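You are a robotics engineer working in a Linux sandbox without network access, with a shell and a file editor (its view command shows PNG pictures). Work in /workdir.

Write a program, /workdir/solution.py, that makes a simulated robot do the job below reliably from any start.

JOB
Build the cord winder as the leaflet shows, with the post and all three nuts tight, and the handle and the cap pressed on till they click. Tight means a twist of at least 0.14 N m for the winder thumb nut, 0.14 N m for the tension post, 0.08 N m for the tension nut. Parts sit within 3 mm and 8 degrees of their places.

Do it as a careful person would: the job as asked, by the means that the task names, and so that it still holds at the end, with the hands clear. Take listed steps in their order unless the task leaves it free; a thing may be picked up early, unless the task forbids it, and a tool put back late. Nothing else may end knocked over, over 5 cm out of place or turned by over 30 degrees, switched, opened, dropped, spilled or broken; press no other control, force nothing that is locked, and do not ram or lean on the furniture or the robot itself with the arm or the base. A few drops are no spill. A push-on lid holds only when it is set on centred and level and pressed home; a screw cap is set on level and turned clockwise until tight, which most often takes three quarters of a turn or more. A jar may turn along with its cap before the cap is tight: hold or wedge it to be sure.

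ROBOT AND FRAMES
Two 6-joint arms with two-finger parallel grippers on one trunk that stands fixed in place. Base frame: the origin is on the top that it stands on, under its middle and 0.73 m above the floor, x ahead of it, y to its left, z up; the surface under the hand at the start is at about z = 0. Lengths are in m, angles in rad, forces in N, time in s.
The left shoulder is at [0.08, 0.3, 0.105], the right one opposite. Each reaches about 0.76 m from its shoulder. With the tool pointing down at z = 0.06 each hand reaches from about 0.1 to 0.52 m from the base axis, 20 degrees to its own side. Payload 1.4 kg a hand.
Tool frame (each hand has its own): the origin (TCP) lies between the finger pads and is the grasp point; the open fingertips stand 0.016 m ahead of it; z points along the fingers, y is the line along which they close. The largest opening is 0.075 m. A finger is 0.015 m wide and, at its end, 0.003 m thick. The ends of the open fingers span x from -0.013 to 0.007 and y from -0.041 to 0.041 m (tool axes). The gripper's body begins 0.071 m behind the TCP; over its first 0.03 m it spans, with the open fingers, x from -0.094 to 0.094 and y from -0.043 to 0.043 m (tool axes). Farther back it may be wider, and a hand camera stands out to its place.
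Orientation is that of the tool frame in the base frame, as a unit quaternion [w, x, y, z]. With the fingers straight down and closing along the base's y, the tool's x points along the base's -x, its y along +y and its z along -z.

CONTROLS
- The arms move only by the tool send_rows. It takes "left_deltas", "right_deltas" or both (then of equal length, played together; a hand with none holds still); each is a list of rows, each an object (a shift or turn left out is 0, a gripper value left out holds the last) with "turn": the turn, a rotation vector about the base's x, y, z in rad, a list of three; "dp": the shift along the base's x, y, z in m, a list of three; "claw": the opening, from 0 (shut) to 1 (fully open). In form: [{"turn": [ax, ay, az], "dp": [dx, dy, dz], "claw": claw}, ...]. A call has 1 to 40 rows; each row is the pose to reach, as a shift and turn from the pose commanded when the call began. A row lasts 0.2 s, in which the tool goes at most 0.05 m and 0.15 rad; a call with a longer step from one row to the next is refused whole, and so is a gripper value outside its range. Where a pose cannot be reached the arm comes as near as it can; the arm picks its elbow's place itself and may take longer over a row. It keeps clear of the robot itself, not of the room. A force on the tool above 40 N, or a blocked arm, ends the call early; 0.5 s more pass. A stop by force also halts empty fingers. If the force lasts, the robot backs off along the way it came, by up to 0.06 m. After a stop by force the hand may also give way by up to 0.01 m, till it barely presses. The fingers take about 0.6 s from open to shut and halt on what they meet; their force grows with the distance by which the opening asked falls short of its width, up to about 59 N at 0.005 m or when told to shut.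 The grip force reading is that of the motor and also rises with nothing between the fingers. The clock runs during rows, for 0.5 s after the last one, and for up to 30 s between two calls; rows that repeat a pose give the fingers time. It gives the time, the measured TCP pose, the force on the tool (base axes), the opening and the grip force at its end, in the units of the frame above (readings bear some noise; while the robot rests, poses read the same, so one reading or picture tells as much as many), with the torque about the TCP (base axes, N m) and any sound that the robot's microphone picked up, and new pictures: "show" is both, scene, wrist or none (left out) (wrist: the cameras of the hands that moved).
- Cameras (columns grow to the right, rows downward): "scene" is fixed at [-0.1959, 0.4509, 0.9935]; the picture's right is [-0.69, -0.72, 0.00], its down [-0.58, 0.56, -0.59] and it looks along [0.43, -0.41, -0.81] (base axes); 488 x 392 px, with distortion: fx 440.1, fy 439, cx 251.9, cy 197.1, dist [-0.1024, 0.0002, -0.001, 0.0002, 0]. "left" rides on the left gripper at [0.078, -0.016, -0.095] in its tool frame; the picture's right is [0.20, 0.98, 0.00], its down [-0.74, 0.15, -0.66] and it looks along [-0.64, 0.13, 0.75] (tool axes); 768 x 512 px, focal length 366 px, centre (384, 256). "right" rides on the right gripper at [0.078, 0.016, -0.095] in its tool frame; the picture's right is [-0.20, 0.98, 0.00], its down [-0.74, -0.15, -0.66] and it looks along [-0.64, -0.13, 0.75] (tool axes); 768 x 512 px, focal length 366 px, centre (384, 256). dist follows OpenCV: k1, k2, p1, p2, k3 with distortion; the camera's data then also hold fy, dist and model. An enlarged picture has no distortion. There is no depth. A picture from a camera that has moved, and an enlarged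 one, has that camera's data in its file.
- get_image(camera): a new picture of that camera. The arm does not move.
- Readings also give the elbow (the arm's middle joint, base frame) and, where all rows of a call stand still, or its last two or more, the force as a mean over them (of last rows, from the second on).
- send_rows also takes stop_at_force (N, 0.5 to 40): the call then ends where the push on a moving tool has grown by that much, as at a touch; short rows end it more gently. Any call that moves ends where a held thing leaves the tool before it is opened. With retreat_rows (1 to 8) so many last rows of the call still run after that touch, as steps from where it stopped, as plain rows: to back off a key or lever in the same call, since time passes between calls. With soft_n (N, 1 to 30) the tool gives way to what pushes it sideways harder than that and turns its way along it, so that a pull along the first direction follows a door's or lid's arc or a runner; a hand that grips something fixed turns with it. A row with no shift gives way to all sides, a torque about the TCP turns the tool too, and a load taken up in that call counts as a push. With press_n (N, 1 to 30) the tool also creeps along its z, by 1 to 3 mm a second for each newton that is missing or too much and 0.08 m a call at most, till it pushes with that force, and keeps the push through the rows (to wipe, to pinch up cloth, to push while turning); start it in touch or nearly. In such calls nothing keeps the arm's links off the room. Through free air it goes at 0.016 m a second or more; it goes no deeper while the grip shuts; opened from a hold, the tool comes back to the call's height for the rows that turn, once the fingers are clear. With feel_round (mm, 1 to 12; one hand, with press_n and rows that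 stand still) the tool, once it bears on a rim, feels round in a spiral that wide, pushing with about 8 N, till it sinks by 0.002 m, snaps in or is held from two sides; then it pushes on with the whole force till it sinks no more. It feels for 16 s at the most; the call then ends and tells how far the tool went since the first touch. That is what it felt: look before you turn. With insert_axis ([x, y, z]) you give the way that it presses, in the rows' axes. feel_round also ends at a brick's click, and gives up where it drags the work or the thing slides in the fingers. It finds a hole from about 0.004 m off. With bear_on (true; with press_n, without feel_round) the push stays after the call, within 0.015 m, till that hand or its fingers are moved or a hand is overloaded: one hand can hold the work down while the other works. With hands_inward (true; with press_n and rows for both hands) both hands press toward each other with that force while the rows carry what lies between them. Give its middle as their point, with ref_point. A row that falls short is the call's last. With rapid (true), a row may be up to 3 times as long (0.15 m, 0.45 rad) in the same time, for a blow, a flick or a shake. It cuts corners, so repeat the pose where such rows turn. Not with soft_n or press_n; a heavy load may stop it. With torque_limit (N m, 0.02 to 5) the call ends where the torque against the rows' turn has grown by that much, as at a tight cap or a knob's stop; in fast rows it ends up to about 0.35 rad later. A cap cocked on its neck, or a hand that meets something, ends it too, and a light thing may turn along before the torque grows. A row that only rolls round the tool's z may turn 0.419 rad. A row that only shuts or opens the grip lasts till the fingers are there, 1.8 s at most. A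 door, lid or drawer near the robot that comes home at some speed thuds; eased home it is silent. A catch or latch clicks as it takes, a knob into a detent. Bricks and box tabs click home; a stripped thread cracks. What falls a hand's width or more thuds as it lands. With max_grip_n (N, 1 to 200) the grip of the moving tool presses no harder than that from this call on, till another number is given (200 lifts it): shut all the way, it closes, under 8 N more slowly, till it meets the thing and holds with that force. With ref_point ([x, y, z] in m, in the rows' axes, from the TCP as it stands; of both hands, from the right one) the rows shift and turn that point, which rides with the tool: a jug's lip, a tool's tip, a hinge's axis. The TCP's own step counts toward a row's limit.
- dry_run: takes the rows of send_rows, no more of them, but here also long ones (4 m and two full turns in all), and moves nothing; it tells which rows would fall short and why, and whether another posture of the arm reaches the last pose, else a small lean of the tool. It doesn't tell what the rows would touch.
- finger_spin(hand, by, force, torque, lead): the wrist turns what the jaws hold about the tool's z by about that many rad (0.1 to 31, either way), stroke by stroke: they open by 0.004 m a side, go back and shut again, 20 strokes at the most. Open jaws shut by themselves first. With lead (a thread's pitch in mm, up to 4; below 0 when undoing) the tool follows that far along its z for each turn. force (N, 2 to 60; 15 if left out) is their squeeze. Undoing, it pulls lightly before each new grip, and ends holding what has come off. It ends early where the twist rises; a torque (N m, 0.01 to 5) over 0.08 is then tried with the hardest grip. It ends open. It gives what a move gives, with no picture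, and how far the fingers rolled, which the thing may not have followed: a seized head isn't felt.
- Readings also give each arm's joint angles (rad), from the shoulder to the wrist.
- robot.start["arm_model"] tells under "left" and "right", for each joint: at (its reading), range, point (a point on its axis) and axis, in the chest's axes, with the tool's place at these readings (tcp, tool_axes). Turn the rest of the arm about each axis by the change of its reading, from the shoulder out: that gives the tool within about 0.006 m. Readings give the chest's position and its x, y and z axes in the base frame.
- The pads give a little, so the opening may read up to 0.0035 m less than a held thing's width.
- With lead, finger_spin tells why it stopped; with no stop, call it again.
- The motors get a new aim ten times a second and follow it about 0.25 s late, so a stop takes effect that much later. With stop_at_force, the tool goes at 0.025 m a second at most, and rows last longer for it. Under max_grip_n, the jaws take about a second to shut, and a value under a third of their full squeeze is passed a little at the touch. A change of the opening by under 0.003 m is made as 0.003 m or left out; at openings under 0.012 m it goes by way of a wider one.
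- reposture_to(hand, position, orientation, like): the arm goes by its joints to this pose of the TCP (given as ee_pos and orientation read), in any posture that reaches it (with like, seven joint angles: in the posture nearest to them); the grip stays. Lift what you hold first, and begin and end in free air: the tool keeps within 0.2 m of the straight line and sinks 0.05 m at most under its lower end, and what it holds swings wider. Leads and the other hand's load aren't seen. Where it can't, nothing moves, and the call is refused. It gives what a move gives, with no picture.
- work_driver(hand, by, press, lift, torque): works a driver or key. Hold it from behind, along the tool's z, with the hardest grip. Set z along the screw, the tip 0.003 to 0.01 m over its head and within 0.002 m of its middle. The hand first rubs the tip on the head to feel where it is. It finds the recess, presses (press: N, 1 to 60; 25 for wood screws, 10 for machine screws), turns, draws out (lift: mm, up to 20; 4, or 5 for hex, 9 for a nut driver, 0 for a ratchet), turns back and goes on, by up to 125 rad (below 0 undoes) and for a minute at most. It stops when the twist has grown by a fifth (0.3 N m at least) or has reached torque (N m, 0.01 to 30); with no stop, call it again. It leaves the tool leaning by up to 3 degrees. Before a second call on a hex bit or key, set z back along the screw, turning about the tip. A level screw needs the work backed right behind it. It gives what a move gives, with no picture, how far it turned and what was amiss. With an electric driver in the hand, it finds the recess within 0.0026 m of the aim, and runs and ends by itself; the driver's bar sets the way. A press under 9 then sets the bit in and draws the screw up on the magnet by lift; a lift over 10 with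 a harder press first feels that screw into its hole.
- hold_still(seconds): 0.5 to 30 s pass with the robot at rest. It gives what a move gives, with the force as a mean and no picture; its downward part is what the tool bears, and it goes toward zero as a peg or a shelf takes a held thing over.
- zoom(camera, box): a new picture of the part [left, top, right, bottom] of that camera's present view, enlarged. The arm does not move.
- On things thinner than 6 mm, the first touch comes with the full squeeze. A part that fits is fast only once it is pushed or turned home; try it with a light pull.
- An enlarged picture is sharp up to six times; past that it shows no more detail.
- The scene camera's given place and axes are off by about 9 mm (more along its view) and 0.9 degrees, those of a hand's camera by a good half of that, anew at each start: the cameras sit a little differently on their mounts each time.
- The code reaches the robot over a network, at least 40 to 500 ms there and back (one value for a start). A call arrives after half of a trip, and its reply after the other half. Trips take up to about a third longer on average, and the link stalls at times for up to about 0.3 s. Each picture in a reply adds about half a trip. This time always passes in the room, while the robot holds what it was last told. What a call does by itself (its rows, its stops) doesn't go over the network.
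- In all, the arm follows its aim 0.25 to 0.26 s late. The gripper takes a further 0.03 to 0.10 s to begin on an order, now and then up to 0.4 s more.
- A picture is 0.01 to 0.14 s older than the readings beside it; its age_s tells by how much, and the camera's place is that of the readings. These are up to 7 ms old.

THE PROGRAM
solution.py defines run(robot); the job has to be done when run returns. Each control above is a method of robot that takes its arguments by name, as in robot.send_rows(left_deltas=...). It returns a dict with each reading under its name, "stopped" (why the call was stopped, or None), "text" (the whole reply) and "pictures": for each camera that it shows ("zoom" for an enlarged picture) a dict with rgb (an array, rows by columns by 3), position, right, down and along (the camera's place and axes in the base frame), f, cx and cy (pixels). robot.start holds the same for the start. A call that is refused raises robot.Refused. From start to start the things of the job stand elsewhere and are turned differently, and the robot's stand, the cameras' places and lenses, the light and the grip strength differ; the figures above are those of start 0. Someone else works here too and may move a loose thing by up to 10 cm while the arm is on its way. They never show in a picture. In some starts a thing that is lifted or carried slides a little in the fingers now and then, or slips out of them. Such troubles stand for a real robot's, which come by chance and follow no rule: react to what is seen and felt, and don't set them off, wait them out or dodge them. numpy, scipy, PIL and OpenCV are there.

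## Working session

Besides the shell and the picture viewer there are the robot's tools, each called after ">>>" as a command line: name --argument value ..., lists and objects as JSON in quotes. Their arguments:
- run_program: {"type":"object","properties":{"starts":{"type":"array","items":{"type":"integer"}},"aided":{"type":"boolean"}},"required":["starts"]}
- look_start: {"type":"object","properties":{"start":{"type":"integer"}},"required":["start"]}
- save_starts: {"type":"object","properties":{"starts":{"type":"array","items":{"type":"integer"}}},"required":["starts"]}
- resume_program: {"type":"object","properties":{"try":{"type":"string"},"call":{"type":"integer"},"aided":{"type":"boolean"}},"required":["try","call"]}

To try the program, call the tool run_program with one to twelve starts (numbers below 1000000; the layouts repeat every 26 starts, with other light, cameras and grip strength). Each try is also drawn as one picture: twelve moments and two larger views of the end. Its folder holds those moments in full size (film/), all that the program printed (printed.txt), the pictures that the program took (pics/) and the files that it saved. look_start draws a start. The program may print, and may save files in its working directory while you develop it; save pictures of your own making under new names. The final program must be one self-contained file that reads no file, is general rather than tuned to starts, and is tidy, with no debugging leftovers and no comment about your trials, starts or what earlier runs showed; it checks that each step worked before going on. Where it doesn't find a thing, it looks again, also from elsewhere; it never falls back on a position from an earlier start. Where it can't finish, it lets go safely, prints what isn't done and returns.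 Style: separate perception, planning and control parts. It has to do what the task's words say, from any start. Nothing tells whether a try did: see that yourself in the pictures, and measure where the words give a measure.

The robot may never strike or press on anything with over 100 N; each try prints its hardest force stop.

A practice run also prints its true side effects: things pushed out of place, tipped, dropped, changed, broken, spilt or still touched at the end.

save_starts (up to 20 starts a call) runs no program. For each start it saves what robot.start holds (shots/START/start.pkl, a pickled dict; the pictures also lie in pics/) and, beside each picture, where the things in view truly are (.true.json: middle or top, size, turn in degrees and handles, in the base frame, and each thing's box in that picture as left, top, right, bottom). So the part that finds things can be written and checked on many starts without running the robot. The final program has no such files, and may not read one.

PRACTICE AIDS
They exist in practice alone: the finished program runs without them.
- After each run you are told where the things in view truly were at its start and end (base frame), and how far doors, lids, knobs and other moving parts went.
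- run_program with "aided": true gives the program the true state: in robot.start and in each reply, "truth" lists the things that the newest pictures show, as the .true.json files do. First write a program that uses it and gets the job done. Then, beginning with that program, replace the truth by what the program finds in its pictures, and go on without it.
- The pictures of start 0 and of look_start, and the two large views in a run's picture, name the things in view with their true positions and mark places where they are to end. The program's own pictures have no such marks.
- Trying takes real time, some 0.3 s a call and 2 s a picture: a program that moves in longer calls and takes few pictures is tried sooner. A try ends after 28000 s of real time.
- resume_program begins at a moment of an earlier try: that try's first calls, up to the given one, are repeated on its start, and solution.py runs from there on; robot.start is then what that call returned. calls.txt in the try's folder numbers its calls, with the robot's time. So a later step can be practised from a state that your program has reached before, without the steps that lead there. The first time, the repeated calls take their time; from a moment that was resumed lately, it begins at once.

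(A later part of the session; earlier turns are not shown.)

```bash
cd /workdir && cat src/d_picture.py src/e_calibration.py
```

```text
# ======================================================================================
# Perception: pictures and fitting shapes to them
# ======================================================================================

class Picture:
    """A pinhole picture with its colour gradients."""

    CHANNELS = np.array([[0.33, 0.34, 0.33], [1.0, -1.0, 0.0], [0.4, 0.4, -0.8]], np.float32)
    TONES = np.array([[0.33, 0.34, 0.33], [1.0, -1.0, 0.0], [0.5, 0.5, -1.0]], np.float32)

    def __init__(self, data):
        self.rgb = data["rgb"]
        self.height, self.width = self.rgb.shape[:2]
        self.f, self.centre = data["f"], np.array([data["cx"], data["cy"]]) - 0.5
        axes = np.array([data["right"], data["down"], data["along"]]).T
        self.read_pose = pose(data["position"], Rotation.from_matrix(axes).as_matrix())
        self.bounds = np.array([[0.0, 0.0], [self.width - 1, self.height - 1]])

    def window(self, middle, half_width, scale):
        """A square cut-out, rescaled; what lies outside the picture repeats its border."""
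        part = copy.copy(self)
        side = int(2 * half_width * scale) + 1
        corner = np.asarray(middle) - half_width
        source = self.rgb if scale > 0.7 else cv2.GaussianBlur(self.rgb, (0, 0), 0.4 / scale)
        part.rgb = cv2.warpAffine(source, np.c_[np.eye(2), -corner] * scale, (side, side), borderMode=cv2.BORDER_REPLICATE)
        part.height = part.width = side
        part.f, part.centre = self.f * scale, (self.centre - corner) * scale
        part.bounds = np.clip((self.bounds - corner) * scale, 0, side - 1)
        return part

    def around(self, mesh, point, spare, pitch):
        """The window that shows a mesh at a point (camera's axes) with some room to spare, and pitch metres to a pixel."""
        depth = max(point[2], 0.03)
        half_width = (mesh.size + spare) * self.f / depth * min(np.linalg.norm(point) / depth, 1.5)
        window = self.window(self.project(point), half_width, min(depth / (pitch * self.f), 2.5))
        return Shine(window, mesh.wire * window.f / depth) if mesh.wire else window

    def project(self, points):
        return self.f * points[..., :2] / np.maximum(points[..., 2:], 1e-3) + self.centre

    def rays(self, pixels):
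        flat = (np.asarray(pixels, float) - self.centre) / self.f
        return np.concatenate([flat, np.ones_like(flat[..., :1])], -1)

    def contains(self, pixels, border=0):
        return ((pixels >= self.bounds[0] + border) & (pixels <= self.bounds[1] - border)).all(-1)

    def paint(self, mask, mesh, T):
        """Fill in the mesh's outline."""
        seen = apply(T, mesh.vertices)
        quads = mesh.quads[mesh.facing(inv(T)[:3, 3])]
        corners = np.round(np.clip(self.project(seen), -2e4, 2e4) * 4).astype(np.int32)
        for quad in quads[(seen[quads, 2] > 0.005).all(1)]:
            cv2.fillConvexPoly(mask, corners[quad], 1, shift=2)
        return mask

    def tones(self):
        """Lightness, redness and warmth of each pixel, as logarithms."""
        return cv2.transform(np.log(cv2.GaussianBlur(self.rgb.astype(np.float32), (0, 0), 0.8) + 5), self.TONES)

    @functools.lru_cache(2)
    def gradients(self, blur):
        """The gradients of brightness and two colour differences along columns and rows, in units of the grain."""
        smooth = cv2.GaussianBlur(cv2.transform(self.rgb.astype(np.float32), self.CHANNELS), (0, 0), blur)
        dx, dy = (cv2.Sobel(smooth, cv2.CV_32F, *order, scale=1 / 8) for order in ((1, 0), (0, 1)))
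        grain = np.median(np.abs(dx[::4, ::4]), axis=(0, 1)) * 1.5 + 0.15 / blur
        return dx / grain, dy / grain

    @functools.lru_cache(1)
    def edge_maps(self):
        """For eight directions of the normal, how surely each pixel lies on such an edge."""
        dx, dy = self.gradients(1.0)
        xx, xy, yy = (np.einsum("ijk,ijk->ij", a, b) for a, b in ((dx, dx), (dx, dy), (dy, dy)))
        sure = 1 / (xx + yy + 25) / (xx + yy + 1e-6)
        return [sure * np.maximum((xx - yy) * np.float32(np.cos(a)) + 2 * xy * np.float32(np.sin(a)), 0) ** 2 for a in full_circle(8)]

    def edge_strength(self, pixels, normals, blur):
        """How strong an edge with the given normal is at each of the pixels (rows: normals)."""
        dx, dy = (sample(g, pixels) for g in self.gradients(blur))
        nx, ny = normals.astype(np.float32).T[:, :, None, None]
        across = np.sqrt(((dx * nx + dy * ny) ** 2).sum(-1))
        along = np.sqrt(((dx * ny - dy * nx) ** 2).sum(-1))
        return np.maximum(across - along, 0)


class Shine:
    """A window in which bright wires, some pixels wide, take the place of edges."""

    def __init__(self, window, width):
        self.f, self.project, self.rays, self.contains = window.f, window.project, window.rays, window.contains
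        sheen = np.log(window.rgb + np.float32(5)) @ np.float32([0, -0.45, 1])
        near, far = (cv2.GaussianBlur(sheen, (0, 0), share * width) for share in (0.2, 1.3))
        self.shine = cv2.GaussianBlur(np.tanh((near - far) / 0.08), (0, 0), 0.2 * width)

    def edge_maps(self):
        return [self.shine] * 8

    def edge_strength(self, pixels, *_):
        return 12 * np.maximum(sample(self.shine, pixels), 0)


def sample(image, pixels):
    pixels = np.ascontiguousarray(pixels, np.float32)
    flat = pixels.ndim == 2
    values = cv2.remap(image, pixels[None] if flat else pixels, None, cv2.INTER_LINEAR, borderMode=cv2.BORDER_REPLICATE)
    return values[0] if flat else values


def direction_bins(normals):
    return np.round(azimuth(normals) * 8 / np.pi).astype(int) % 8


class Edges:
    """The edge points of a mesh that a picture should show; poses are in the camera's axes."""

    def __init__(self, picture, mesh, T, others=(), count=400):
        eye = inv(T)[:3, 3]
        points, directions, spacing = mesh.edge_points(eye, count)
        seen = apply(T, points)
        keep = ~mesh.hides(eye, points)
        self.unhidden = max(keep.sum(), 1)
        keep &= (seen[:, 2] > 0.02) & picture.contains(picture.project(seen), 3)
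        for other, place in others:
            back = inv(place)
            keep[keep] = ~other.hides(back[:3, 3], apply(back, seen[keep]))
        self.keep = keep
        self.picture, self.mesh = picture, mesh
        self.points, self.directions, self.length = points[keep], directions[keep], spacing * keep.sum()

    def __len__(self):
        return len(self.points)

    def drawn(self, T):
        """Pixels, and normals that point away from the front face."""
        seen = apply(T, self.points)
        pixels = self.picture.project(seen)
        tangent = unit(self.picture.project(seen + 1e-4 * self.directions @ T[:3, :3].T) - pixels)
        return pixels, np.c_[-tangent[:, 1], tangent[:, 0]]

    def jacobian(self, T, normals):
        """How each point moves along its normal with a step of the pose."""
        seen = apply(T, self.points)
        pull = np.c_[normals, -np.einsum("ij,ij->i", normals, seen[:, :2]) / seen[:, 2]] * self.picture.f / seen[:, 2:]
        return np.hstack([pull, np.cross(seen - T[:3, 3], pull)])

    def search(self, T, reach):
        """For each point the offset to the likeliest edge along its normal, and how sure that edge is."""
        pixels, normals = self.drawn(T)
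        blur = 1.0 if reach < 7 else 1.6
        spacing = max(0.5, reach / 16)
        steps = np.arange(-reach - spacing, reach + 1.5 * spacing, spacing)
        strength = self.picture.edge_strength(pixels[:, None] + steps[:, None] * normals[:, None], normals, blur)
        before, middle, after = strength[:, :-2], strength[:, 1:-1], strength[:, 2:]
        merit = (middle > before) * (middle >= after) * np.log1p((middle / 3) ** 2) * np.exp(-1.5 * (steps[1:-1] / reach) ** 2)
        rows, best = np.arange(len(pixels)), merit.argmax(1)
        before, middle, after = before[rows, best], middle[rows, best], after[rows, best]
        offsets = steps[1 + best] + spacing * np.clip(0.5 * (after - before) / np.maximum(2 * middle - before - after, 1e-6), -0.5, 0.5)
        sureness = (merit[rows, best] > 0) * middle ** 3 / (middle ** 3 + 4 ** 3)
        return offsets, sureness, normals


class Fit:
    """A mesh's pose in the camera's axes, with the information that the picture gave.

    support: the share of its edges that were found; visible: the share of them that is in view.
    evidence: the length of the edges found, less that of the edges missed, by which rival fits are compared."""

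    def __init__(self, T, information, support, visible, length):
        self.pose, self.information, self.support, self.visible = T, information, support, visible
        self.evidence = (support - 0.33) * length


def fit_edges(picture, mesh, T, prior, spread, others=(), reaches=(10, 6, 4, 2.5, 2), count=400):
    """Refine the pose T. The prior pose holds with the covariance spread (of a step of six numbers)."""
    firmness = np.linalg.inv(spread)
    edges = None
    for turn, reach in enumerate(reaches):
        if turn % 2 == 0:
            edges = Edges(picture, mesh, T, others, count)
        if len(edges) < 8:
            return Fit(T, np.zeros((6, 6)), 0.0, 0.0, 0.0)
        offsets, sureness, normals = edges.search(T, reach)
        J = edges.jacobian(T, normals)
        scale, away, step = max(0.3 * reach, 0.6), difference(T, prior), np.zeros(6)
        worth = min(1.0, 40 / len(edges)) / scale ** 2
        for _ in range(5):
            agreement = sureness / (1 + ((offsets - J @ step) / scale) ** 2) ** 1.5
            information = (J.T * agreement) @ J * worth
            step = np.linalg.solve(information + firmness, J.T @ (agreement * offsets) * worth - firmness @ away)
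        T = nudged(T, step)
    support = (sureness * (np.abs(offsets - J @ step) < 1.2)).mean()
    return Fit(T, information, support, len(edges) / edges.unhidden, edges.length)


def slide_search(picture, mesh, T, radius, others=(), count=160):
    """Slide the mesh's edges over the picture by up to radius pixels. Gives the best score and its pose."""
    return max((slide(picture, mesh, each, radius, others, count) for each in T @ mesh.phases), key=lambda item: item[0])


def slide(picture, mesh, T, radius, others, count):
    edges = Edges(picture, mesh, T, others, count)
    if len(edges) < 12:
        return 0.0, T
    pixels, normals = edges.drawn(T)
    maps, side = picture.edge_maps(), 2 * radius + 1
    score = np.zeros((side, side), np.float32)
    for (u, v), k in zip(np.round(pixels).astype(int) - radius, direction_bins(normals)):
        patch = maps[k][max(v, 0):v + side, max(u, 0):u + side]
        score[max(-v, 0):, max(-u, 0):][:patch.shape[0], :patch.shape[1]] += patch
    _, best, _, place = cv2.minMaxLoc(score)
    middle = apply(T, mesh.centre)
    aim = picture.rays(picture.project(middle) + np.array(place) - radius)
    return best / len(edges), turned(T, swing_between(middle, aim), about=np.zeros(3))


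# ======================================================================================
# Perception: where the hands truly are
# ======================================================================================

class TrueArm:
    """The true hand and camera of one arm for given readings.

    Its errors: six joint offsets, six amounts of play, four of sag, a step of the base and a step of the hand."""

    PLAY = np.array([3.3, 1.2, 1.2, 1.2, 1.2, 1.2]) * 1e-3
    SPREAD = np.r_[[1.8 * DEG] * 6, [1.2e-3] * 6, [0.5 * DEG] * 4,
                   [3 * MM] * 3, [0.7 * DEG] * 3, [2.5 * MM] * 3, [0.8 * DEG] * 3]

    def __init__(self, side, start):
        self.side, self.kinematics = side, Kinematics(side, start)
        read_hand = self.kinematics.forward(self.kinematics.from_reply(start))
        self.mount = self.read_mount = inv(read_hand) @ Picture(start["pictures"][side]).read_pose
        self.set_errors(np.zeros(len(self.SPREAD)))

    def set_errors(self, errors):
        self.errors = errors
        self.offsets, self.play, self.sag = errors[:6], self.PLAY + errors[6:12], errors[12:16]
        self.base = shifted(turned(np.eye(4), errors[19:22], self.kinematics.origin), errors[16:19])
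        self.tool = nudged(np.eye(4), errors[22:])

    @staticmethod
    def loads(q):
        """Rough shares of the arm's weight on the shoulder, elbow, pitch and swing joints."""
        fore = q[..., 1] + q[..., 2]
        return np.stack([np.sin(q[..., 1]) + np.cos(fore) - 1, np.cos(fore) - 1,
                         np.sin(fore + q[..., 3]), np.sin(q[..., 4])], -1)

    def bend(self, q, lag=0.0):
        """True less read joint angles; lag tells, from -1 to 1, at which end of its play each joint is."""
        bend = np.zeros(q.shape) + self.offsets + self.play * lag
        bend[..., 1:5] += self.sag * self.loads(q)
        return bend

    def links(self, q, lag=0.0):
        return self.base @ self.kinematics.links(q + self.bend(q, lag))

    def hand(self, q, lag=0.0):
        return self.links(q, lag)[..., 5, :, :] @ self.kinematics.TOOL @ self.tool

    def camera(self, q, lag=0.0):
        return self.hand(q, lag) @ self.mount

    def solve(self, T):
        """The readings at which the hand truly has the poses T."""
        q = self.kinematics.inverse(inv(self.base) @ T @ inv(self.tool))
        return q - self.bend(q - self.offsets)

    def sensitivity(self, q, lag, point):
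        """The step of a point that rides with the hand for a change of each error; the first six are the joints'."""
        joints = self.kinematics.jacobian(q + self.bend(q, lag), apply(inv(self.base), point))
        joints = np.kron(np.eye(2), self.base[:3, :3]) @ joints
        hand = self.hand(q, lag)
        return np.hstack([joints, joints * lag, joints[:, 1:5] * self.loads(q), carry(point - self.kinematics.origin),
                          carry(point - hand[:3, 3]) @ np.kron(np.eye(2), hand[:3, :3])])


class Calibration:
    """Both arms' errors and the places of two landmarks, the plate and the board, from sightings of these."""

    JOINT_NOISE, STEP_NOISE, BOARD_DRIFT = 1.2e-3, spread_of(0.25 * MM, 1e-3), np.diag([0.2 * MM, 0.2 * MM, 1e-3]) ** 2

    def __init__(self, start):
        self.arms = {side: TrueArm(side, start) for side in ("right", "left")}
        count = len(TrueArm.SPREAD)
        self.slots = {PLATE: slice(0, 3), BOARD: slice(3, 6), "right": slice(6, 6 + count), "left": slice(6 + count, None)}
        self.covariance = np.diag(np.r_[1.0, 1.0, 1.0, 15 * MM, 15 * MM, 3 * DEG, TrueArm.SPREAD, TrueArm.SPREAD] ** 2)
        self.state, self.firmness = np.zeros(len(self.covariance)), np.linalg.inv(self.covariance)
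        self.mean, self.marks, self.sightings, self.anchored = self.state.copy(), set(), [], False

    def place(self, mark):
        """The pose of a landmark, or None if it has not been seen."""
        x, y, yaw = self.state[self.slots[mark]]
        return upright(x, y, 0, yaw) if mark in self.marks else None

    @property
    def plate(self):
        return self.place(PLATE)

    def guess(self, mark, T):
        """Begin with a rough pose of a landmark."""
        self.mean[self.slots[mark]] = self.state[self.slots[mark]] = *T[:2, 3], azimuth(T[:3, 0])
        self.marks.add(mark)

    def add(self, view, fit, mark):
        """Take in a sighting of a landmark."""
        if mark not in self.marks:
            self.guess(mark, view.camera @ fit.pose)
        self.sightings.append((view.side, view.q, view.lag, fit, mark))
        for _ in range(2):
            self.improve()
        if self.anchored:
            self.anchor()

    def anchor(self):
        """Fix the plate's place, so that the world's frame stays as it is, and sum up the sightings so far."""
        self.covariance[self.slots[BOARD], self.slots[BOARD]] += self.BOARD_DRIFT
        self.firmness = np.linalg.inv(self.covariance)
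        self.firmness[:3, :3] += np.eye(3) * (not self.anchored) * 1e10
        self.covariance, self.mean = np.linalg.inv(self.firmness), self.state.copy()
        self.sightings, self.anchored = [], True

    def improve(self):
        normal, pull = self.firmness.copy(), self.firmness @ (self.mean - self.state)
        for side, q, lag, fit, mark in self.sightings:
            camera = self.arms[side].camera(q, lag)
            seen = camera @ fit.pose
            J, noise = self.linearised(side, q, lag, seen[:3, 3], mark)
            information = in_axes(camera[:3, :3], fit.information)
            weight = np.linalg.solve(np.eye(6) + information @ noise, information)
            miss = difference(seen, self.place(mark))
            leeway = np.linalg.solve(np.eye(6) + weight @ J @ self.covariance @ J.T, weight)
            weight = weight / (1 + miss @ leeway @ miss / 30)
            normal += J.T @ weight @ J
            pull -= J.T @ weight @ miss
        self.covariance = np.linalg.inv(normal)
        self.state = self.state + self.covariance @ pull
        for side, arm in self.arms.items():
            arm.set_errors(self.state[self.slots[side]])

    def linearised(self, side, q, lag, point, mark):
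        """How a point seen by a hand moves against a landmark with the state, and what no state explains."""
        J = np.zeros((6, len(self.state)))
        J[:, self.slots[side]] = sensitivity = self.arms[side].sensitivity(q, lag, point)
        J[:, self.slots[mark]] = -carry(point - self.place(mark)[:3, 3])[:, [0, 1, 5]]
        return J, sensitivity[:, :6] @ sensitivity[:, :6].T * self.JOINT_NOISE ** 2 + self.STEP_NOISE

    def gain(self, side, q, mark):
        """How much a sighting of a landmark at these readings would tell."""
        J, noise = self.linearised(side, q, 0.0, self.place(mark)[:3, 3], mark)
        return np.linalg.slogdet(np.eye(6) + np.linalg.solve(noise + spread_of(0.5 * MM, 0.2 * DEG), J @ self.covariance @ J.T))[1]

    def doubt(self, view, point, mark=PLATE):
        """The covariance, in the camera's axes, of the pose in which a thing at a point on a landmark will be seen."""
        J, noise = self.linearised(view.side, view.q, view.lag, point, mark)
        return in_axes(view.camera[:3, :3].T, J @ self.covariance @ J.T + noise)


class View:
    """A wide picture from a hand, with the readings at which it was taken."""

    def __init__(self, true_arm, q, lag, gap, picture):
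        self.arm, self.side, self.q, self.lag, self.gap, self.picture = true_arm, true_arm.side, q, lag, gap, picture
        self.fingers, self.palm = hand_meshes(round(gap, 4), self.side)

    @property
    def camera(self):
        return self.arm.camera(self.q, self.lag)

    @property
    def hand_parts(self):
        """The meshes of the hand with their poses in the camera's axes."""
        return [(mesh, inv(self.arm.mount)) for mesh in (self.fingers, self.palm)]

    def hand_mask(self, picture, border):
        mask = np.zeros((picture.height, picture.width), np.uint8)
        for mesh, T in self.hand_parts:
            picture.paint(mask, mesh, T)
        return cv2.dilate(mask, np.ones((2 * border + 1,) * 2)) > 0

    def from_above(self, image, grid, z=0.0):
        """An image of this view's size, laid on the level z; zero where it does not reach."""
        camera = inv(self.camera)
        K = np.array([[self.picture.f, 0, self.picture.centre[0]], [0, self.picture.f, self.picture.centre[1]], [0, 0, 1]])
        H = K @ np.c_[camera[:3, 1] * grid.pitch, camera[:3, 0] * grid.pitch, apply(camera, [*grid.corner, z])]
        laid = cv2.warpPerspective(image, H, grid.shape[::-1], flags=cv2.INTER_LINEAR | cv2.WARP_INVERSE_MAP)
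        laid[grid.x * camera[2, 0] + grid.y * camera[2, 1] + z * camera[2, 2] + camera[2, 3] < 0.05] = 0
        return laid

    def pixels(self, points):
        return self.picture.project(apply(inv(self.camera), points))

    def on_level(self, pixels, z):
        camera = self.camera
        rays = self.picture.rays(pixels) @ camera[:3, :3].T
        return camera[:3, 3] + rays * (z - camera[2, 3]) / np.minimum(rays[..., 2:], -1e-3)


def fit_mount(views):
    """Where a camera sits on its hand, from the fingers' edges in several of its views."""
    prior, spread = inv(views[0].arm.read_mount), spread_of([4 * MM, 4 * MM, 9 * MM], 0.5 * DEG)
    hinge = carry(prior[:3, 3])
    spread = hinge @ spread @ hinge.T

    def refit(view, T, reaches):
        return fit_edges(view.picture, view.fingers, T, prior, spread, [(view.palm, T)], reaches)

    shifts = lattice(*(np.arange(-span, span + 0.1, pitch) * MM for span, pitch in ((12, 1), (12, 1), (27, 2))))
    guesses = []
    for view in views:
        edges = Edges(view.picture, view.fingers, prior, [(view.palm, prior)], 120)
        maps = [cv2.blur(cv2.dilate(m, np.ones((3, 3))), (5, 5)) for m in view.picture.edge_maps()]
        score = sum(sample(maps[k], view.picture.project(point + shifts))
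                    for point, k in zip(apply(prior, edges.points), direction_bins(edges.drawn(prior)[1])))
        guesses += [refit(view, shifted(prior, shifts[i]), (8, 6, 4, 2.5)).pose for i in np.argsort(-score)[[0, 4]]]
    best = max(guesses, key=lambda T: sum(refit(view, T, (2,)).support for view in views))
    fits = [refit(view, best, (5, 3, 2, 2)) for view in views]
    information = sum(fit.information for fit in fits) + np.linalg.inv(spread)
    pull = sum((fit.information + np.linalg.inv(spread) / len(fits)) @ difference(fit.pose, best) for fit in fits)
    return inv(nudged(best, np.linalg.solve(information, pull))), np.mean([fit.support for fit in fits])
```

```bash
cd /workdir && sed -n 1,184p src/f_finding.py; cat src/f_scanning.py; grep -n "def hides" -B2 -A4 src/b_mesh.py
```

```text
# ======================================================================================
# Perception: finding the fixtures and the parts
# ======================================================================================

SEARCH_GRID = Grid(5 * MM)


class Thing:
    """A shape at a place in the world; a part has a kind, too."""

    def __init__(self, mesh, T, kind=None):
        self.mesh, self.pose, self.kind = mesh, T, kind

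    @property
    def middle(self):
        return apply(self.pose, self.mesh.centre)


def hiding(view, things, point, radius):
    """The hand and the things that may hide something within a radius of a point, with their poses in the camera's axes."""
    eye, back = view.camera[:3, 3], inv(view.camera)
    sight = np.linspace(point, eye, 24)
    real = [thing for thing in things if thing.mesh not in (LOW_THINGS, TALL_THINGS)]
    near = [thing for thing in real if thing.mesh.distance(apply(inv(thing.pose), sight)).min() < radius + 8 * MM]
    return view.hand_parts + [(thing.mesh, back @ thing.pose) for thing in near]


def tone_slopes(view, weights, z):
    """Seen from above, which way a mix of the tones rises at each cell, with a length of at most one."""
    clear = ~view.hand_mask(view.picture, 8)
    tone = view.from_above(cv2.blur(view.picture.tones() @ np.float32(weights), (3, 3)), SEARCH_GRID, z)
    known = cv2.erode(view.from_above(clear.astype(np.float32), SEARCH_GRID, z), np.ones((5, 5))) > 0.99
    slopes = np.array(np.gradient(cv2.GaussianBlur(tone, (0, 0), 1.2)))
    return slopes / np.sqrt((slopes ** 2).sum(0) + 0.02 ** 2) * known, known


def outline_search(views, sides, weights, z, yaws, count):
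    """The likeliest level poses of a thing whose sides, each two ends and a weight, have more of a tone to their left."""
    slopes, known = (sum(part) for part in zip(*(tone_slopes(view, weights, z) for view in views)))
    slopes = (slopes / np.maximum(known, 1)).astype(np.float32)
    points = np.vstack([np.linspace(a, b, int(np.linalg.norm(np.subtract(b, a)) / 2)) * MM for a, b, _ in sides])
    lefts = np.vstack([np.tile(weight * unit([a[1] - b[1], b[0] - a[0]]), (int(np.linalg.norm(np.subtract(b, a)) / 2), 1))
                       for a, b, weight in sides])
    half = int(np.linalg.norm(points, axis=1).max() / SEARCH_GRID.pitch) + 2
    found = []
    for yaw in yaws:
        R = rot(yaw * EZ)[:2, :2]
        kernels = np.zeros((2 * half + 1, 2 * half + 1, 2), np.float32)
        np.add.at(kernels, tuple(np.round(points @ R.T / SEARCH_GRID.pitch).astype(int).T + half), lefts @ R.T)
        score = sum(cv2.filter2D(slopes[i], -1, kernels[..., i], borderType=cv2.BORDER_CONSTANT) for i in range(2))
        cell = np.unravel_index(score.argmax(), score.shape)
        found.append((score[cell] / len(points), upright(SEARCH_GRID.x[cell], SEARCH_GRID.y[cell], 0, yaw)))
    return sorted(found, key=lambda item: -item[0])[:count]


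def box_sides(half_x, half_y):
    corners = [(half_x, half_y), (-half_x, half_y), (-half_x, -half_y), (half_x, -half_y)]
    return [(corners[i - 1], corners[i], 1) for i in range(4)]


def fit_in_view(view, mesh, place, spread, reaches, picture=None, others=(), count=400):
    """Fit a mesh that is thought to be at a place in the world; spread is in the camera's axes."""
    T = inv(view.camera) @ place
    return fit_edges(picture or view.picture, mesh, T, T, spread, [*view.hand_parts, *others], reaches, count)


def find_plate(view):
    """The plate's fit in a view whose pose may be off by some degrees, or None."""
    spread = in_axes(view.camera[:3, :3].T, spread_of(20 * MM, 4 * DEG))
    middle = pose([-PLATE.centre[0], 0, 0])
    places = outline_search([view], box_sides(142.7, 47.9), [0, 0, -1], PLATE_TOP * MM, np.arange(0, 180, 4) * DEG, 2)
    fits = [fit_in_view(view, PLATE, place @ upright(0, 0, 0, turn) @ middle, spread, (16, 12, 8, 5, 3, 2, 2), count=600)
            for score, place in places for turn in (0, np.pi) if score > 0.2]
    return max((fit for fit in fits if fit.support > 0.55 and fit.visible > 0.5),
               key=lambda fit: fit.support * fit.visible, default=None)


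def sight_mark(calibration, view, mark, things=()):
    """Improve the calibration with the edges of the plate or the board in a view. Tells whether they were found."""
    place, back = calibration.place(mark), inv(view.camera)
    doubt = None if place is None else calibration.doubt(view, place[:3, 3], mark)
    if mark is PLATE and (doubt is None or np.trace(doubt[:3, :3]) > (9 * MM) ** 2):
        fit = find_plate(view)
        if fit is not None and place is not None:
            miss = difference(fit.pose, back @ place)
            fit = fit if miss @ np.linalg.solve(doubt + spread_of(4 * MM, DEG), miss) < 40 else None
    else:
        pixels = 3 * np.sqrt(np.trace(doubt[:2, :2])) * view.picture.f / np.linalg.norm(place[:3, 3] - view.camera[:3, 3])
        reaches = np.geomspace(np.clip(pixels, 6, 24), 2, 6)
        others = [(thing.mesh, back @ thing.pose) for thing in things if np.linalg.norm(thing.middle - place[:3, 3]) < 0.22]
        fit = fit_in_view(view, mark, place, 9 * doubt, reaches, others=others, count=800)
    DEV.say('  board sup %.2f vis %.2f' % (fit.support, fit.visible), mark is PLATE, difference(view.camera @ fit.pose, place) * DEV.U6) if fit and place is not None else 0  #DEV
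    if fit is None or fit.support < 0.5 or fit.visible < 0.15:
        return False
    calibration.add(view, fit, mark)
    return True


def find_board(views):
    """The board's pose, or None."""
    best, most = None, 0.0
    for score, place in outline_search(views, box_sides(92.3, 112.7), [0, 1, 1], BOARD_TOP * MM, np.arange(0, 180, 4) * DEG, 3):
        for view in sorted(views, key=lambda view: np.linalg.norm(view.pixels(place[:3, 3]) - view.picture.centre))[:3]:
            spread = in_axes(view.camera[:3, :3].T, spread_of([10 * MM, 10 * MM, 3 * MM], [0.5 * DEG, 0.5 * DEG, 4 * DEG]))
            fits = [fit_in_view(view, BOARD, place @ upright(0, 0, 0, turn), spread, (12, 8, 5, 3, 2, 2), count=600)
                    for turn in (0, np.pi)]
            fit = max(fits, key=lambda fit: fit.support)
            if score > 0.15 and fit.support > 0.4 and fit.visible > 0.6 and fit.support * fit.visible > most:
                best, most = view.camera @ fit.pose, fit.support * fit.visible
    return None if best is None else upright(*best[:2, 3], 0, azimuth(best[:3, 0]))


def find_leaflet(views):
    """The pose of the leaflet's stand, from its white face against the table, or None."""
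    rim = np.array([(x, 0, 0, 1) for x in np.linspace(-195, 195, 14)]
                   + [(side * 211, y, -side, 0) for side in (1, -1) for y in np.linspace(20, 160, 5)])
    images = [(view, view.picture.tones() @ np.float32([1, 0, -2]), view.hand_mask(view.picture, 8)) for view in views]

    def scores(places, offset):
        poses = hinged(twist(EZ), places[:, 2])
        poses[:, :2, 3] = places[:, :2]
        pairs = np.vstack([np.c_[rim[:, :2] + sign * offset * rim[:, 2:], np.zeros(len(rim))] for sign in (1, -1)]) * MM
        points = apply_each(poses @ LEAFLET_FACE, pairs).astype(np.float32)
        total, count = 0.0, 1e-3
        for view, whiteness, hand in images:
            pixels = view.pixels(points)
            u, v = np.clip(pixels, 0, view.picture.bounds[1]).astype(int).transpose(2, 0, 1)
            seen = np.logical_and(*np.split(view.picture.contains(pixels) & ~hand[v, u], 2, axis=1))
            total = total + seen * np.tanh(np.subtract(*np.split(whiteness[v, u], 2, axis=1)) / 0.4)
            count = count + seen
        return (total / np.maximum(count, 1)).mean(1)

    found = []
    for yaw in np.arange(-155, -24, 5) * DEG:
        places = lattice(np.arange(0.3, 0.8, 0.02), np.arange(-0.5, 0.5, 0.02), [yaw])
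        merit = scores(places, 20)
        found.append((merit.max(), places[merit.argmax()]))
    refined = []
    for _, place in sorted(found, key=lambda item: -item[0])[:4]:
        for offset in (12, 6, 4):
            steps = np.linspace(-1.5, 1.5, 7) * offset
            places = place + lattice(steps * MM, steps * MM, steps * 0.25 * DEG)
            merit = scores(places, offset)
            place = places[merit.argmax()]
        refined.append((merit.max(), place))
    merit, (x, y, yaw) = max(refined, key=lambda item: item[0])
    return upright(x, y, 0, yaw) if merit > 0.4 else None


def turn_to_arm(picture, T, others):
    """The turn by whole teeth that lays the arm of a crank wheel, in the pose T, on the one in the picture."""
    window = picture.around(CRANK.mesh, apply(T, ARM_TOP * MM * EZ), 25 * MM, 0.6 * MM)

    def evidence(turn):
        edges = Edges(window, CRANK_ARM, T @ turn, others, 150)
        if len(edges) < 8:
            return 0.0
        offsets, sureness, _ = edges.search(T @ turn, 3)
        return (np.mean(sureness * (np.abs(offsets) < 2)) - 0.2) * edges.length

    return max(hinged(twist(EZ), full_circle(CRANK_TEETH)), key=evidence)


def fit_closely(picture, mesh, T, prior, spread, others):
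    """Fit a part whose pose T is right within about two millimetres; all is in the camera's axes."""
    for pitch, reaches in zip(mesh.pitches[1:], [(6, 4, 3), (5, 3.5, 2.5, 2.5)]):
        window = picture.around(mesh, apply(T, mesh.centre), 10 * pitch, pitch)
        fit = fit_edges(window, mesh, T, prior, spread, others, reaches, 300)
        T = fit.pose
        if mesh is CRANK.mesh and pitch > mesh.pitches[-1]:
            T, prior = np.array([T, prior]) @ turn_to_arm(picture, T, others)
    return fit


def turns_to_try(kind, T):
    """The turns about the vertical that give a part in the pose T a new look."""
    if abs(T[2, 2]) > 0.98:
        steps = {0: 1, 18: 4, 60: 8, 180: 16, 360: 56}[round(kind.period / DEG)]
        return np.arange(steps) * kind.period / steps
    steps = 2 * int(np.clip(kind.height / MM / 1.8, 18 if kind.mesh.wire else 8, 40))
    return full_circle(steps)[:steps // 2 if kind.reversible else steps]



# ======================================================================================
# Perception: what lies on the table
# ======================================================================================

def grown(mask, pixels):
    """A mask widened by some pixels, or narrowed if they are fewer than none."""
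    disc = cv2.getStructuringElement(cv2.MORPH_ELLIPSE, (2 * abs(int(pixels)) + 1,) * 2)
    return (cv2.dilate if pixels > 0 else cv2.erode)(mask.astype(np.uint8), disc) > 0


def tones_against_table(view):
    """A view's tones less those of the table; the grey fingers tell what the table looks like in this light."""
    tones = view.picture.tones()
    fingers = grown(view.picture.paint(np.zeros(tones.shape[:2], np.uint8), *view.hand_parts[0]), -4)
    table, samples = np.median(tones[fingers], axis=0) + np.float32([0.74, 0.12, 0.28]), tones[::6, ::6].reshape(-1, 3)
    for reach in (0.1, 0.06):
        near = samples[np.linalg.norm((samples - table) * [0.2, 1, 1], axis=1) < reach]
        table = np.median(near, axis=0) if len(near) > 200 else table
    return tones - table


def even_ground(tones, region, tone, leeway):
    """Where in a region the tones are those of a ground that changes only slowly about a tone."""
    def near(reference, reach):
        away = tones - reference
        return region & (np.hypot(away[..., 1], away[..., 2]) < reach * leeway) & (away[..., 0] > -0.7) & (away[..., 0] < 0.6)

    weights = near(tone, 1.4).astype(np.float32)[..., None]
    sums = cv2.blur(np.concatenate([tones * weights, weights], -1), (81, 81))
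    return near((sums[..., :3] + 0.02 * tone) / (sums[..., 3:] + 0.02), 1.0)


@functools.lru_cache(2)
def face_and_features(mesh):
    """The top face of the plate or the board, and what stands on it."""
    slab, *features = mesh.solids
    return Mesh(np.concatenate([slab[2:] - [0, 0, 0.1], slab[2:]])[[1, 0, 2, 3]]), Mesh(*features, *[LETTERING] * (mesh is PLATE))


class Scan:
    """A wide view, taken apart into bare ground, known things and what is strange."""

    def __init__(self, view):
        self.view, self.tones = view, tones_against_table(view)
        self.hand = view.hand_mask(view.picture, 7)
        slopes = sum(cv2.Sobel(self.tones, cv2.CV_32F, *order, scale=1 / 8) ** 2 for order in ((1, 0), (0, 1))).sum(-1)
        self.sharp = slopes > 0.035 ** 2 + 12 * np.median(slopes[::4, ::4])
        self.table = grown(grown(even_ground(self.tones, ~self.hand, np.zeros(3, np.float32), 0.07) & ~self.sharp, -3), 3)
        self.known = self.strange = np.zeros_like(self.hand)
        self.colours = {}

    def outline(self, mesh, T):
        return self.view.picture.paint(np.zeros(self.hand.shape, np.uint8), mesh, inv(self.view.camera) @ T) > 0

    def coloured(self, kind):
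        """Where the picture has the colour of a kind of part."""
        if kind.tone.tobytes() not in self.colours:
            hues, hue = self.tones[..., 1:], kind.tone[1:]
            away = hues - np.clip(hues @ hue / (hue @ hue), 1, 1.3)[..., None] * hue
            alike = np.hypot(away[..., 0], away[..., 1]) < 0.09 + 0.3 * np.linalg.norm(hue)
            self.colours[kind.tone.tobytes()] = alike & (np.abs(self.tones[..., 0] - kind.tone[0]) < 0.6) & ~self.table
        return self.colours[kind.tone.tobytes()]

    def scale(self, point):
        """Pixels to a metre at a point."""
        return self.view.picture.f / max(apply(inv(self.view.camera), point)[2], 0.05)

    def bare_on(self, fixture):
        """Where the plate or the board shows as it is, with nothing on it."""
        margin = 2 + 2.5 * MM * self.scale(fixture.middle)
        face, features = (self.outline(mesh, fixture.pose) for mesh in face_and_features(fixture.mesh))
        inside = grown(face, -margin) & ~grown(features, margin) & ~self.hand
        rest = grown(self.outline(fixture.mesh, fixture.pose), margin) & ~inside
        if inside.sum() < 200:
            return rest
        tone = np.median(self.tones[inside], axis=0)
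        hues, hue = self.tones[..., 1:], tone[1:]
        away = hues - np.clip(hues @ hue / (hue @ hue), 0, 1)[..., None] * hue
        return even_ground(self.tones, inside, tone, 0.1) & ~self.sharp | rest & (np.hypot(away[..., 0], away[..., 1]) < 0.13)

    def hidden(self, things):
        """What the hand, its arm and the tall fixtures hide."""
        mask = self.outline(UPPER_ARM, self.view.arm.links(self.view.q)[1])
        for thing in things:
            if thing.mesh in (SHOULDER, POLE, LEAFLET, CONE, FOLDED_ARM):
                mask |= self.outline(thing.mesh, thing.pose)
        return grown(mask, 6) | self.hand

    def explain(self, part):
        """Strike a part off what is strange."""
        self.known = self.known | grown(self.outline(part.mesh, part.pose), 3 + 3.5 * MM * self.scale(part.middle))
        self.strange = self.strange & ~self.known

    def compare(self, things, tabletop):
        """Mark as strange what none of the things explains; tabletop holds the search grid's cells on the table."""
        for thing in things:
            if thing.kind:
                self.explain(thing)
            elif thing.mesh in (PLATE, BOARD):
                self.known = self.known | self.bare_on(thing)
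        ground = self.view.on_level(np.indices(self.hand.shape[::-1]).T, 5 * MM)
        strange = tabletop[SEARCH_GRID.index(ground)] & ~self.table & ~self.hidden(things) & ~self.known
        self.strange = grown(grown(grown(strange, 2), -4), 2)

    def plain(self, part, things):
        """Where a part is not hidden by the hand or by another thing."""
        covers = [self.outline(mesh, self.view.camera @ T) for mesh, T in hiding(self.view, things, part.middle, part.mesh.size)
                  if mesh not in (PLATE, BOARD) and np.linalg.norm(apply(T, mesh.centre)) < self.distance(part.middle) + 20 * MM]
        return ~self.hand & ~np.any(covers, axis=0)

    def distance(self, point):
        return np.linalg.norm(point - self.view.camera[:3, 3])

    def lacks(self, part, things):
        """Whether the place of a part is in plain view and has nothing of its colour."""
        if self.distance(part.middle) > 0.5 or not self.view.picture.contains(self.view.pixels(part.middle), 25):
            return False
        place = grown(self.outline(part.mesh, part.pose), 6 * MM * self.scale(part.middle))
        plain = place & self.plain(part, things) & ~self.hidden(things)
        return plain.sum() > 0.8 * place.sum() and (plain & self.coloured(part.kind)).sum() < 0.03 * place.sum()

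    def has_colour(self, part, things):
        """Whether what can be seen of a fitted part has its colour."""
        inside = self.outline(part.mesh, part.pose) & self.plain(part, [thing for thing in things if thing.middle[2] > part.middle[2]])
        DEV.say('  colour', inside.sum(), self.coloured(part.kind)[inside].mean() if inside.any() else 0)  #DEV
        return inside.any() and self.coloured(part.kind)[inside].mean() > 0.25

    def leads(self, blob):
        """The kinds of part that a patch of the picture may show, each with the point at which to look for it."""
        found = {}
        for kind in dict.fromkeys(KIT):
            piece = (blob & self.coloured(kind)).astype(np.float32)
            left, top, width, height = cv2.boundingRect(piece.astype(np.uint8))
            scale = self.scale(self.view.on_level([left + width / 2, top + height / 2], 10 * MM))
            if piece.sum() > (0.12 * kind.mesh.size ** 2 + 10e-6) * scale ** 2 and max(width, height) < 0.17 * scale:
                pixel = cv2.minMaxLoc(cv2.stackBlur(piece, (2 * int(1.3 * kind.mesh.size * scale) + 1,) * 2))[3]
                found[kind] = self.view.on_level(pixel, 5 * MM + kind.mesh.centre[2] / 2)
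        return found

    def bears_out(self, part, support):
        """Whether a fitted part fills a patch of its own colour that ends at its outline and is strange enough."""
        inside, scale = self.outline(part.mesh, part.pose) & ~self.hand, self.scale(part.middle)
        around = grown(inside, 4 + 5 * MM * scale) & ~grown(inside, 2 + 1.5 * MM * scale)
        coloured = self.coloured(part.kind)
        if not inside.any():
            return False
        DEV.share = np.array([coloured[inside].mean(), self.strange[inside].mean(), (coloured & ~self.known)[around].mean()])  #DEV
        needed = (0.15 if support > 0.5 else 0.3) if part.kind in (HANDLE, CORE, POST) else 0.55
        return coloured[inside].mean() > 0.4 and self.strange[inside].mean() > needed and (coloured & ~self.known)[around].mean() < 0.3


def blobs_of(mask):
    """The connected patches of a mask, the largest first."""
    count, labels, stats, _ = cv2.connectedComponentsWithStats(mask.astype(np.uint8))
    return [labels == i for i in sorted(range(1, count), key=lambda i: -stats[i, cv2.CC_STAT_AREA])[:30]]


def tabletop_of(bare):
    """The cells of the search grid that lie on the table, from those that were seen bare."""
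    patches = blobs_of(grown(grown(bare, -2), 2))
    cells = np.argwhere(np.any([patch for patch in patches if patch.sum() > 0.2 * patches[0].sum()], axis=0))
    hull = cv2.convexHull(cells[:, ::-1].astype(np.int32))
    return grown(cv2.fillConvexPoly(np.zeros(bare.shape, np.uint8), hull, 1), -2)


def possible_cones(stand, bare, tabletop):
    """The foremost places beside the leaflet at which cones of cord may stand, as the table was not seen bare there."""
    covered = (ndimage.distance_transform_edt(~bare) * SEARCH_GRID.pitch > 41 * MM) & grown(tabletop, 30)
    cones = []
    for x in np.r_[-625:-264:30, 265:720:20]:
        points = apply(stand, lattice([x], np.arange(-15, 110, 5), [0]) * MM)
        cones += [upright(*point[:2]) for point in points[covered[SEARCH_GRID.index(points)]][:1]]
    return cones


def likely_parts(view, picture, leads, things, guesses):
    """Of the kinds that the leads name, the parts that fit an enlarged picture and their supports, the likeliest first."""
    fits = [(fit, kind) for kind, point in leads.items()
            for fit in search_part(view, picture, kind, point, 9 * MM + 0.4 * kind.mesh.size, things, guesses)[:1]
            if fit.support > kind.clarity + 0.05 * (guesses is leaning_guesses) and fit.visible > 0.7]
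    fits.sort(key=lambda item: -item[0].evidence)
    DEV.fits = {kind: fit for fit, kind in fits}  #DEV
    return [(Thing(kind.mesh, view.camera @ fit.pose, kind), fit.support) for fit, kind in fits]


class Poll:
    """How a part lies, as several views tell it."""

    def __init__(self, kind):
        self.kind, self.votes = kind, []

    def alike(self, a, b):
        agreement = a[:3, 2] @ b[:3, 2]
        return (abs(agreement) if self.kind.reversible else agreement) > 0.95 and (self.kind is not CRANK or a[:3, 0] @ b[:3, 0] > 0.95)

    def add(self, view, fits, weight):
        fresh = []
        for fit in fits:
            T = view.camera @ fit.pose
            if fit.support > 0.33 and not any(self.alike(T, other) for other, _ in fresh):
                fresh.append((T, weight * (fit.support - 0.27) * max(fit.evidence, 0) / max(fits[0].evidence, 1e-9)))
        self.votes += fresh

    def result(self):
        """The likeliest pose, and by how much it leads."""
        totals = [sum(weight for other, weight in self.votes if self.alike(T, other)) + 1e-3 * own for T, own in self.votes]
        best = self.votes[int(np.argmax(totals))][0]
        rivals = [total for (T, _), total in zip(self.votes, totals) if not self.alike(T, best)]
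        return best @ self.kind.flip if self.kind.reversible and best[2, 2] < 0 else best, max(totals) - max(rivals, default=0.0)
155-        return share
156-
157:    def hides(self, eye, points, slack=0.6 * MM):
158-        return self.reach_of_rays(eye, points) < 1 - slack / np.linalg.norm(points - eye, axis=1)
159-
160-    def edge_points(self, eye, count):
161-        """Evenly spread points on the creases and contours that face the eye.
--
184-        self.radius, self.heights, self.pitches = radius, heights, np.array([0.25, 0.12, 0.2]) * MM
185-
186:    def hides(self, eye, points):
187-        return np.zeros(len(points), bool)
188-
189-    def edge_points(self, eye, count):
190-        turns = np.linspace(0, len(self.heights) - 1, count)
```

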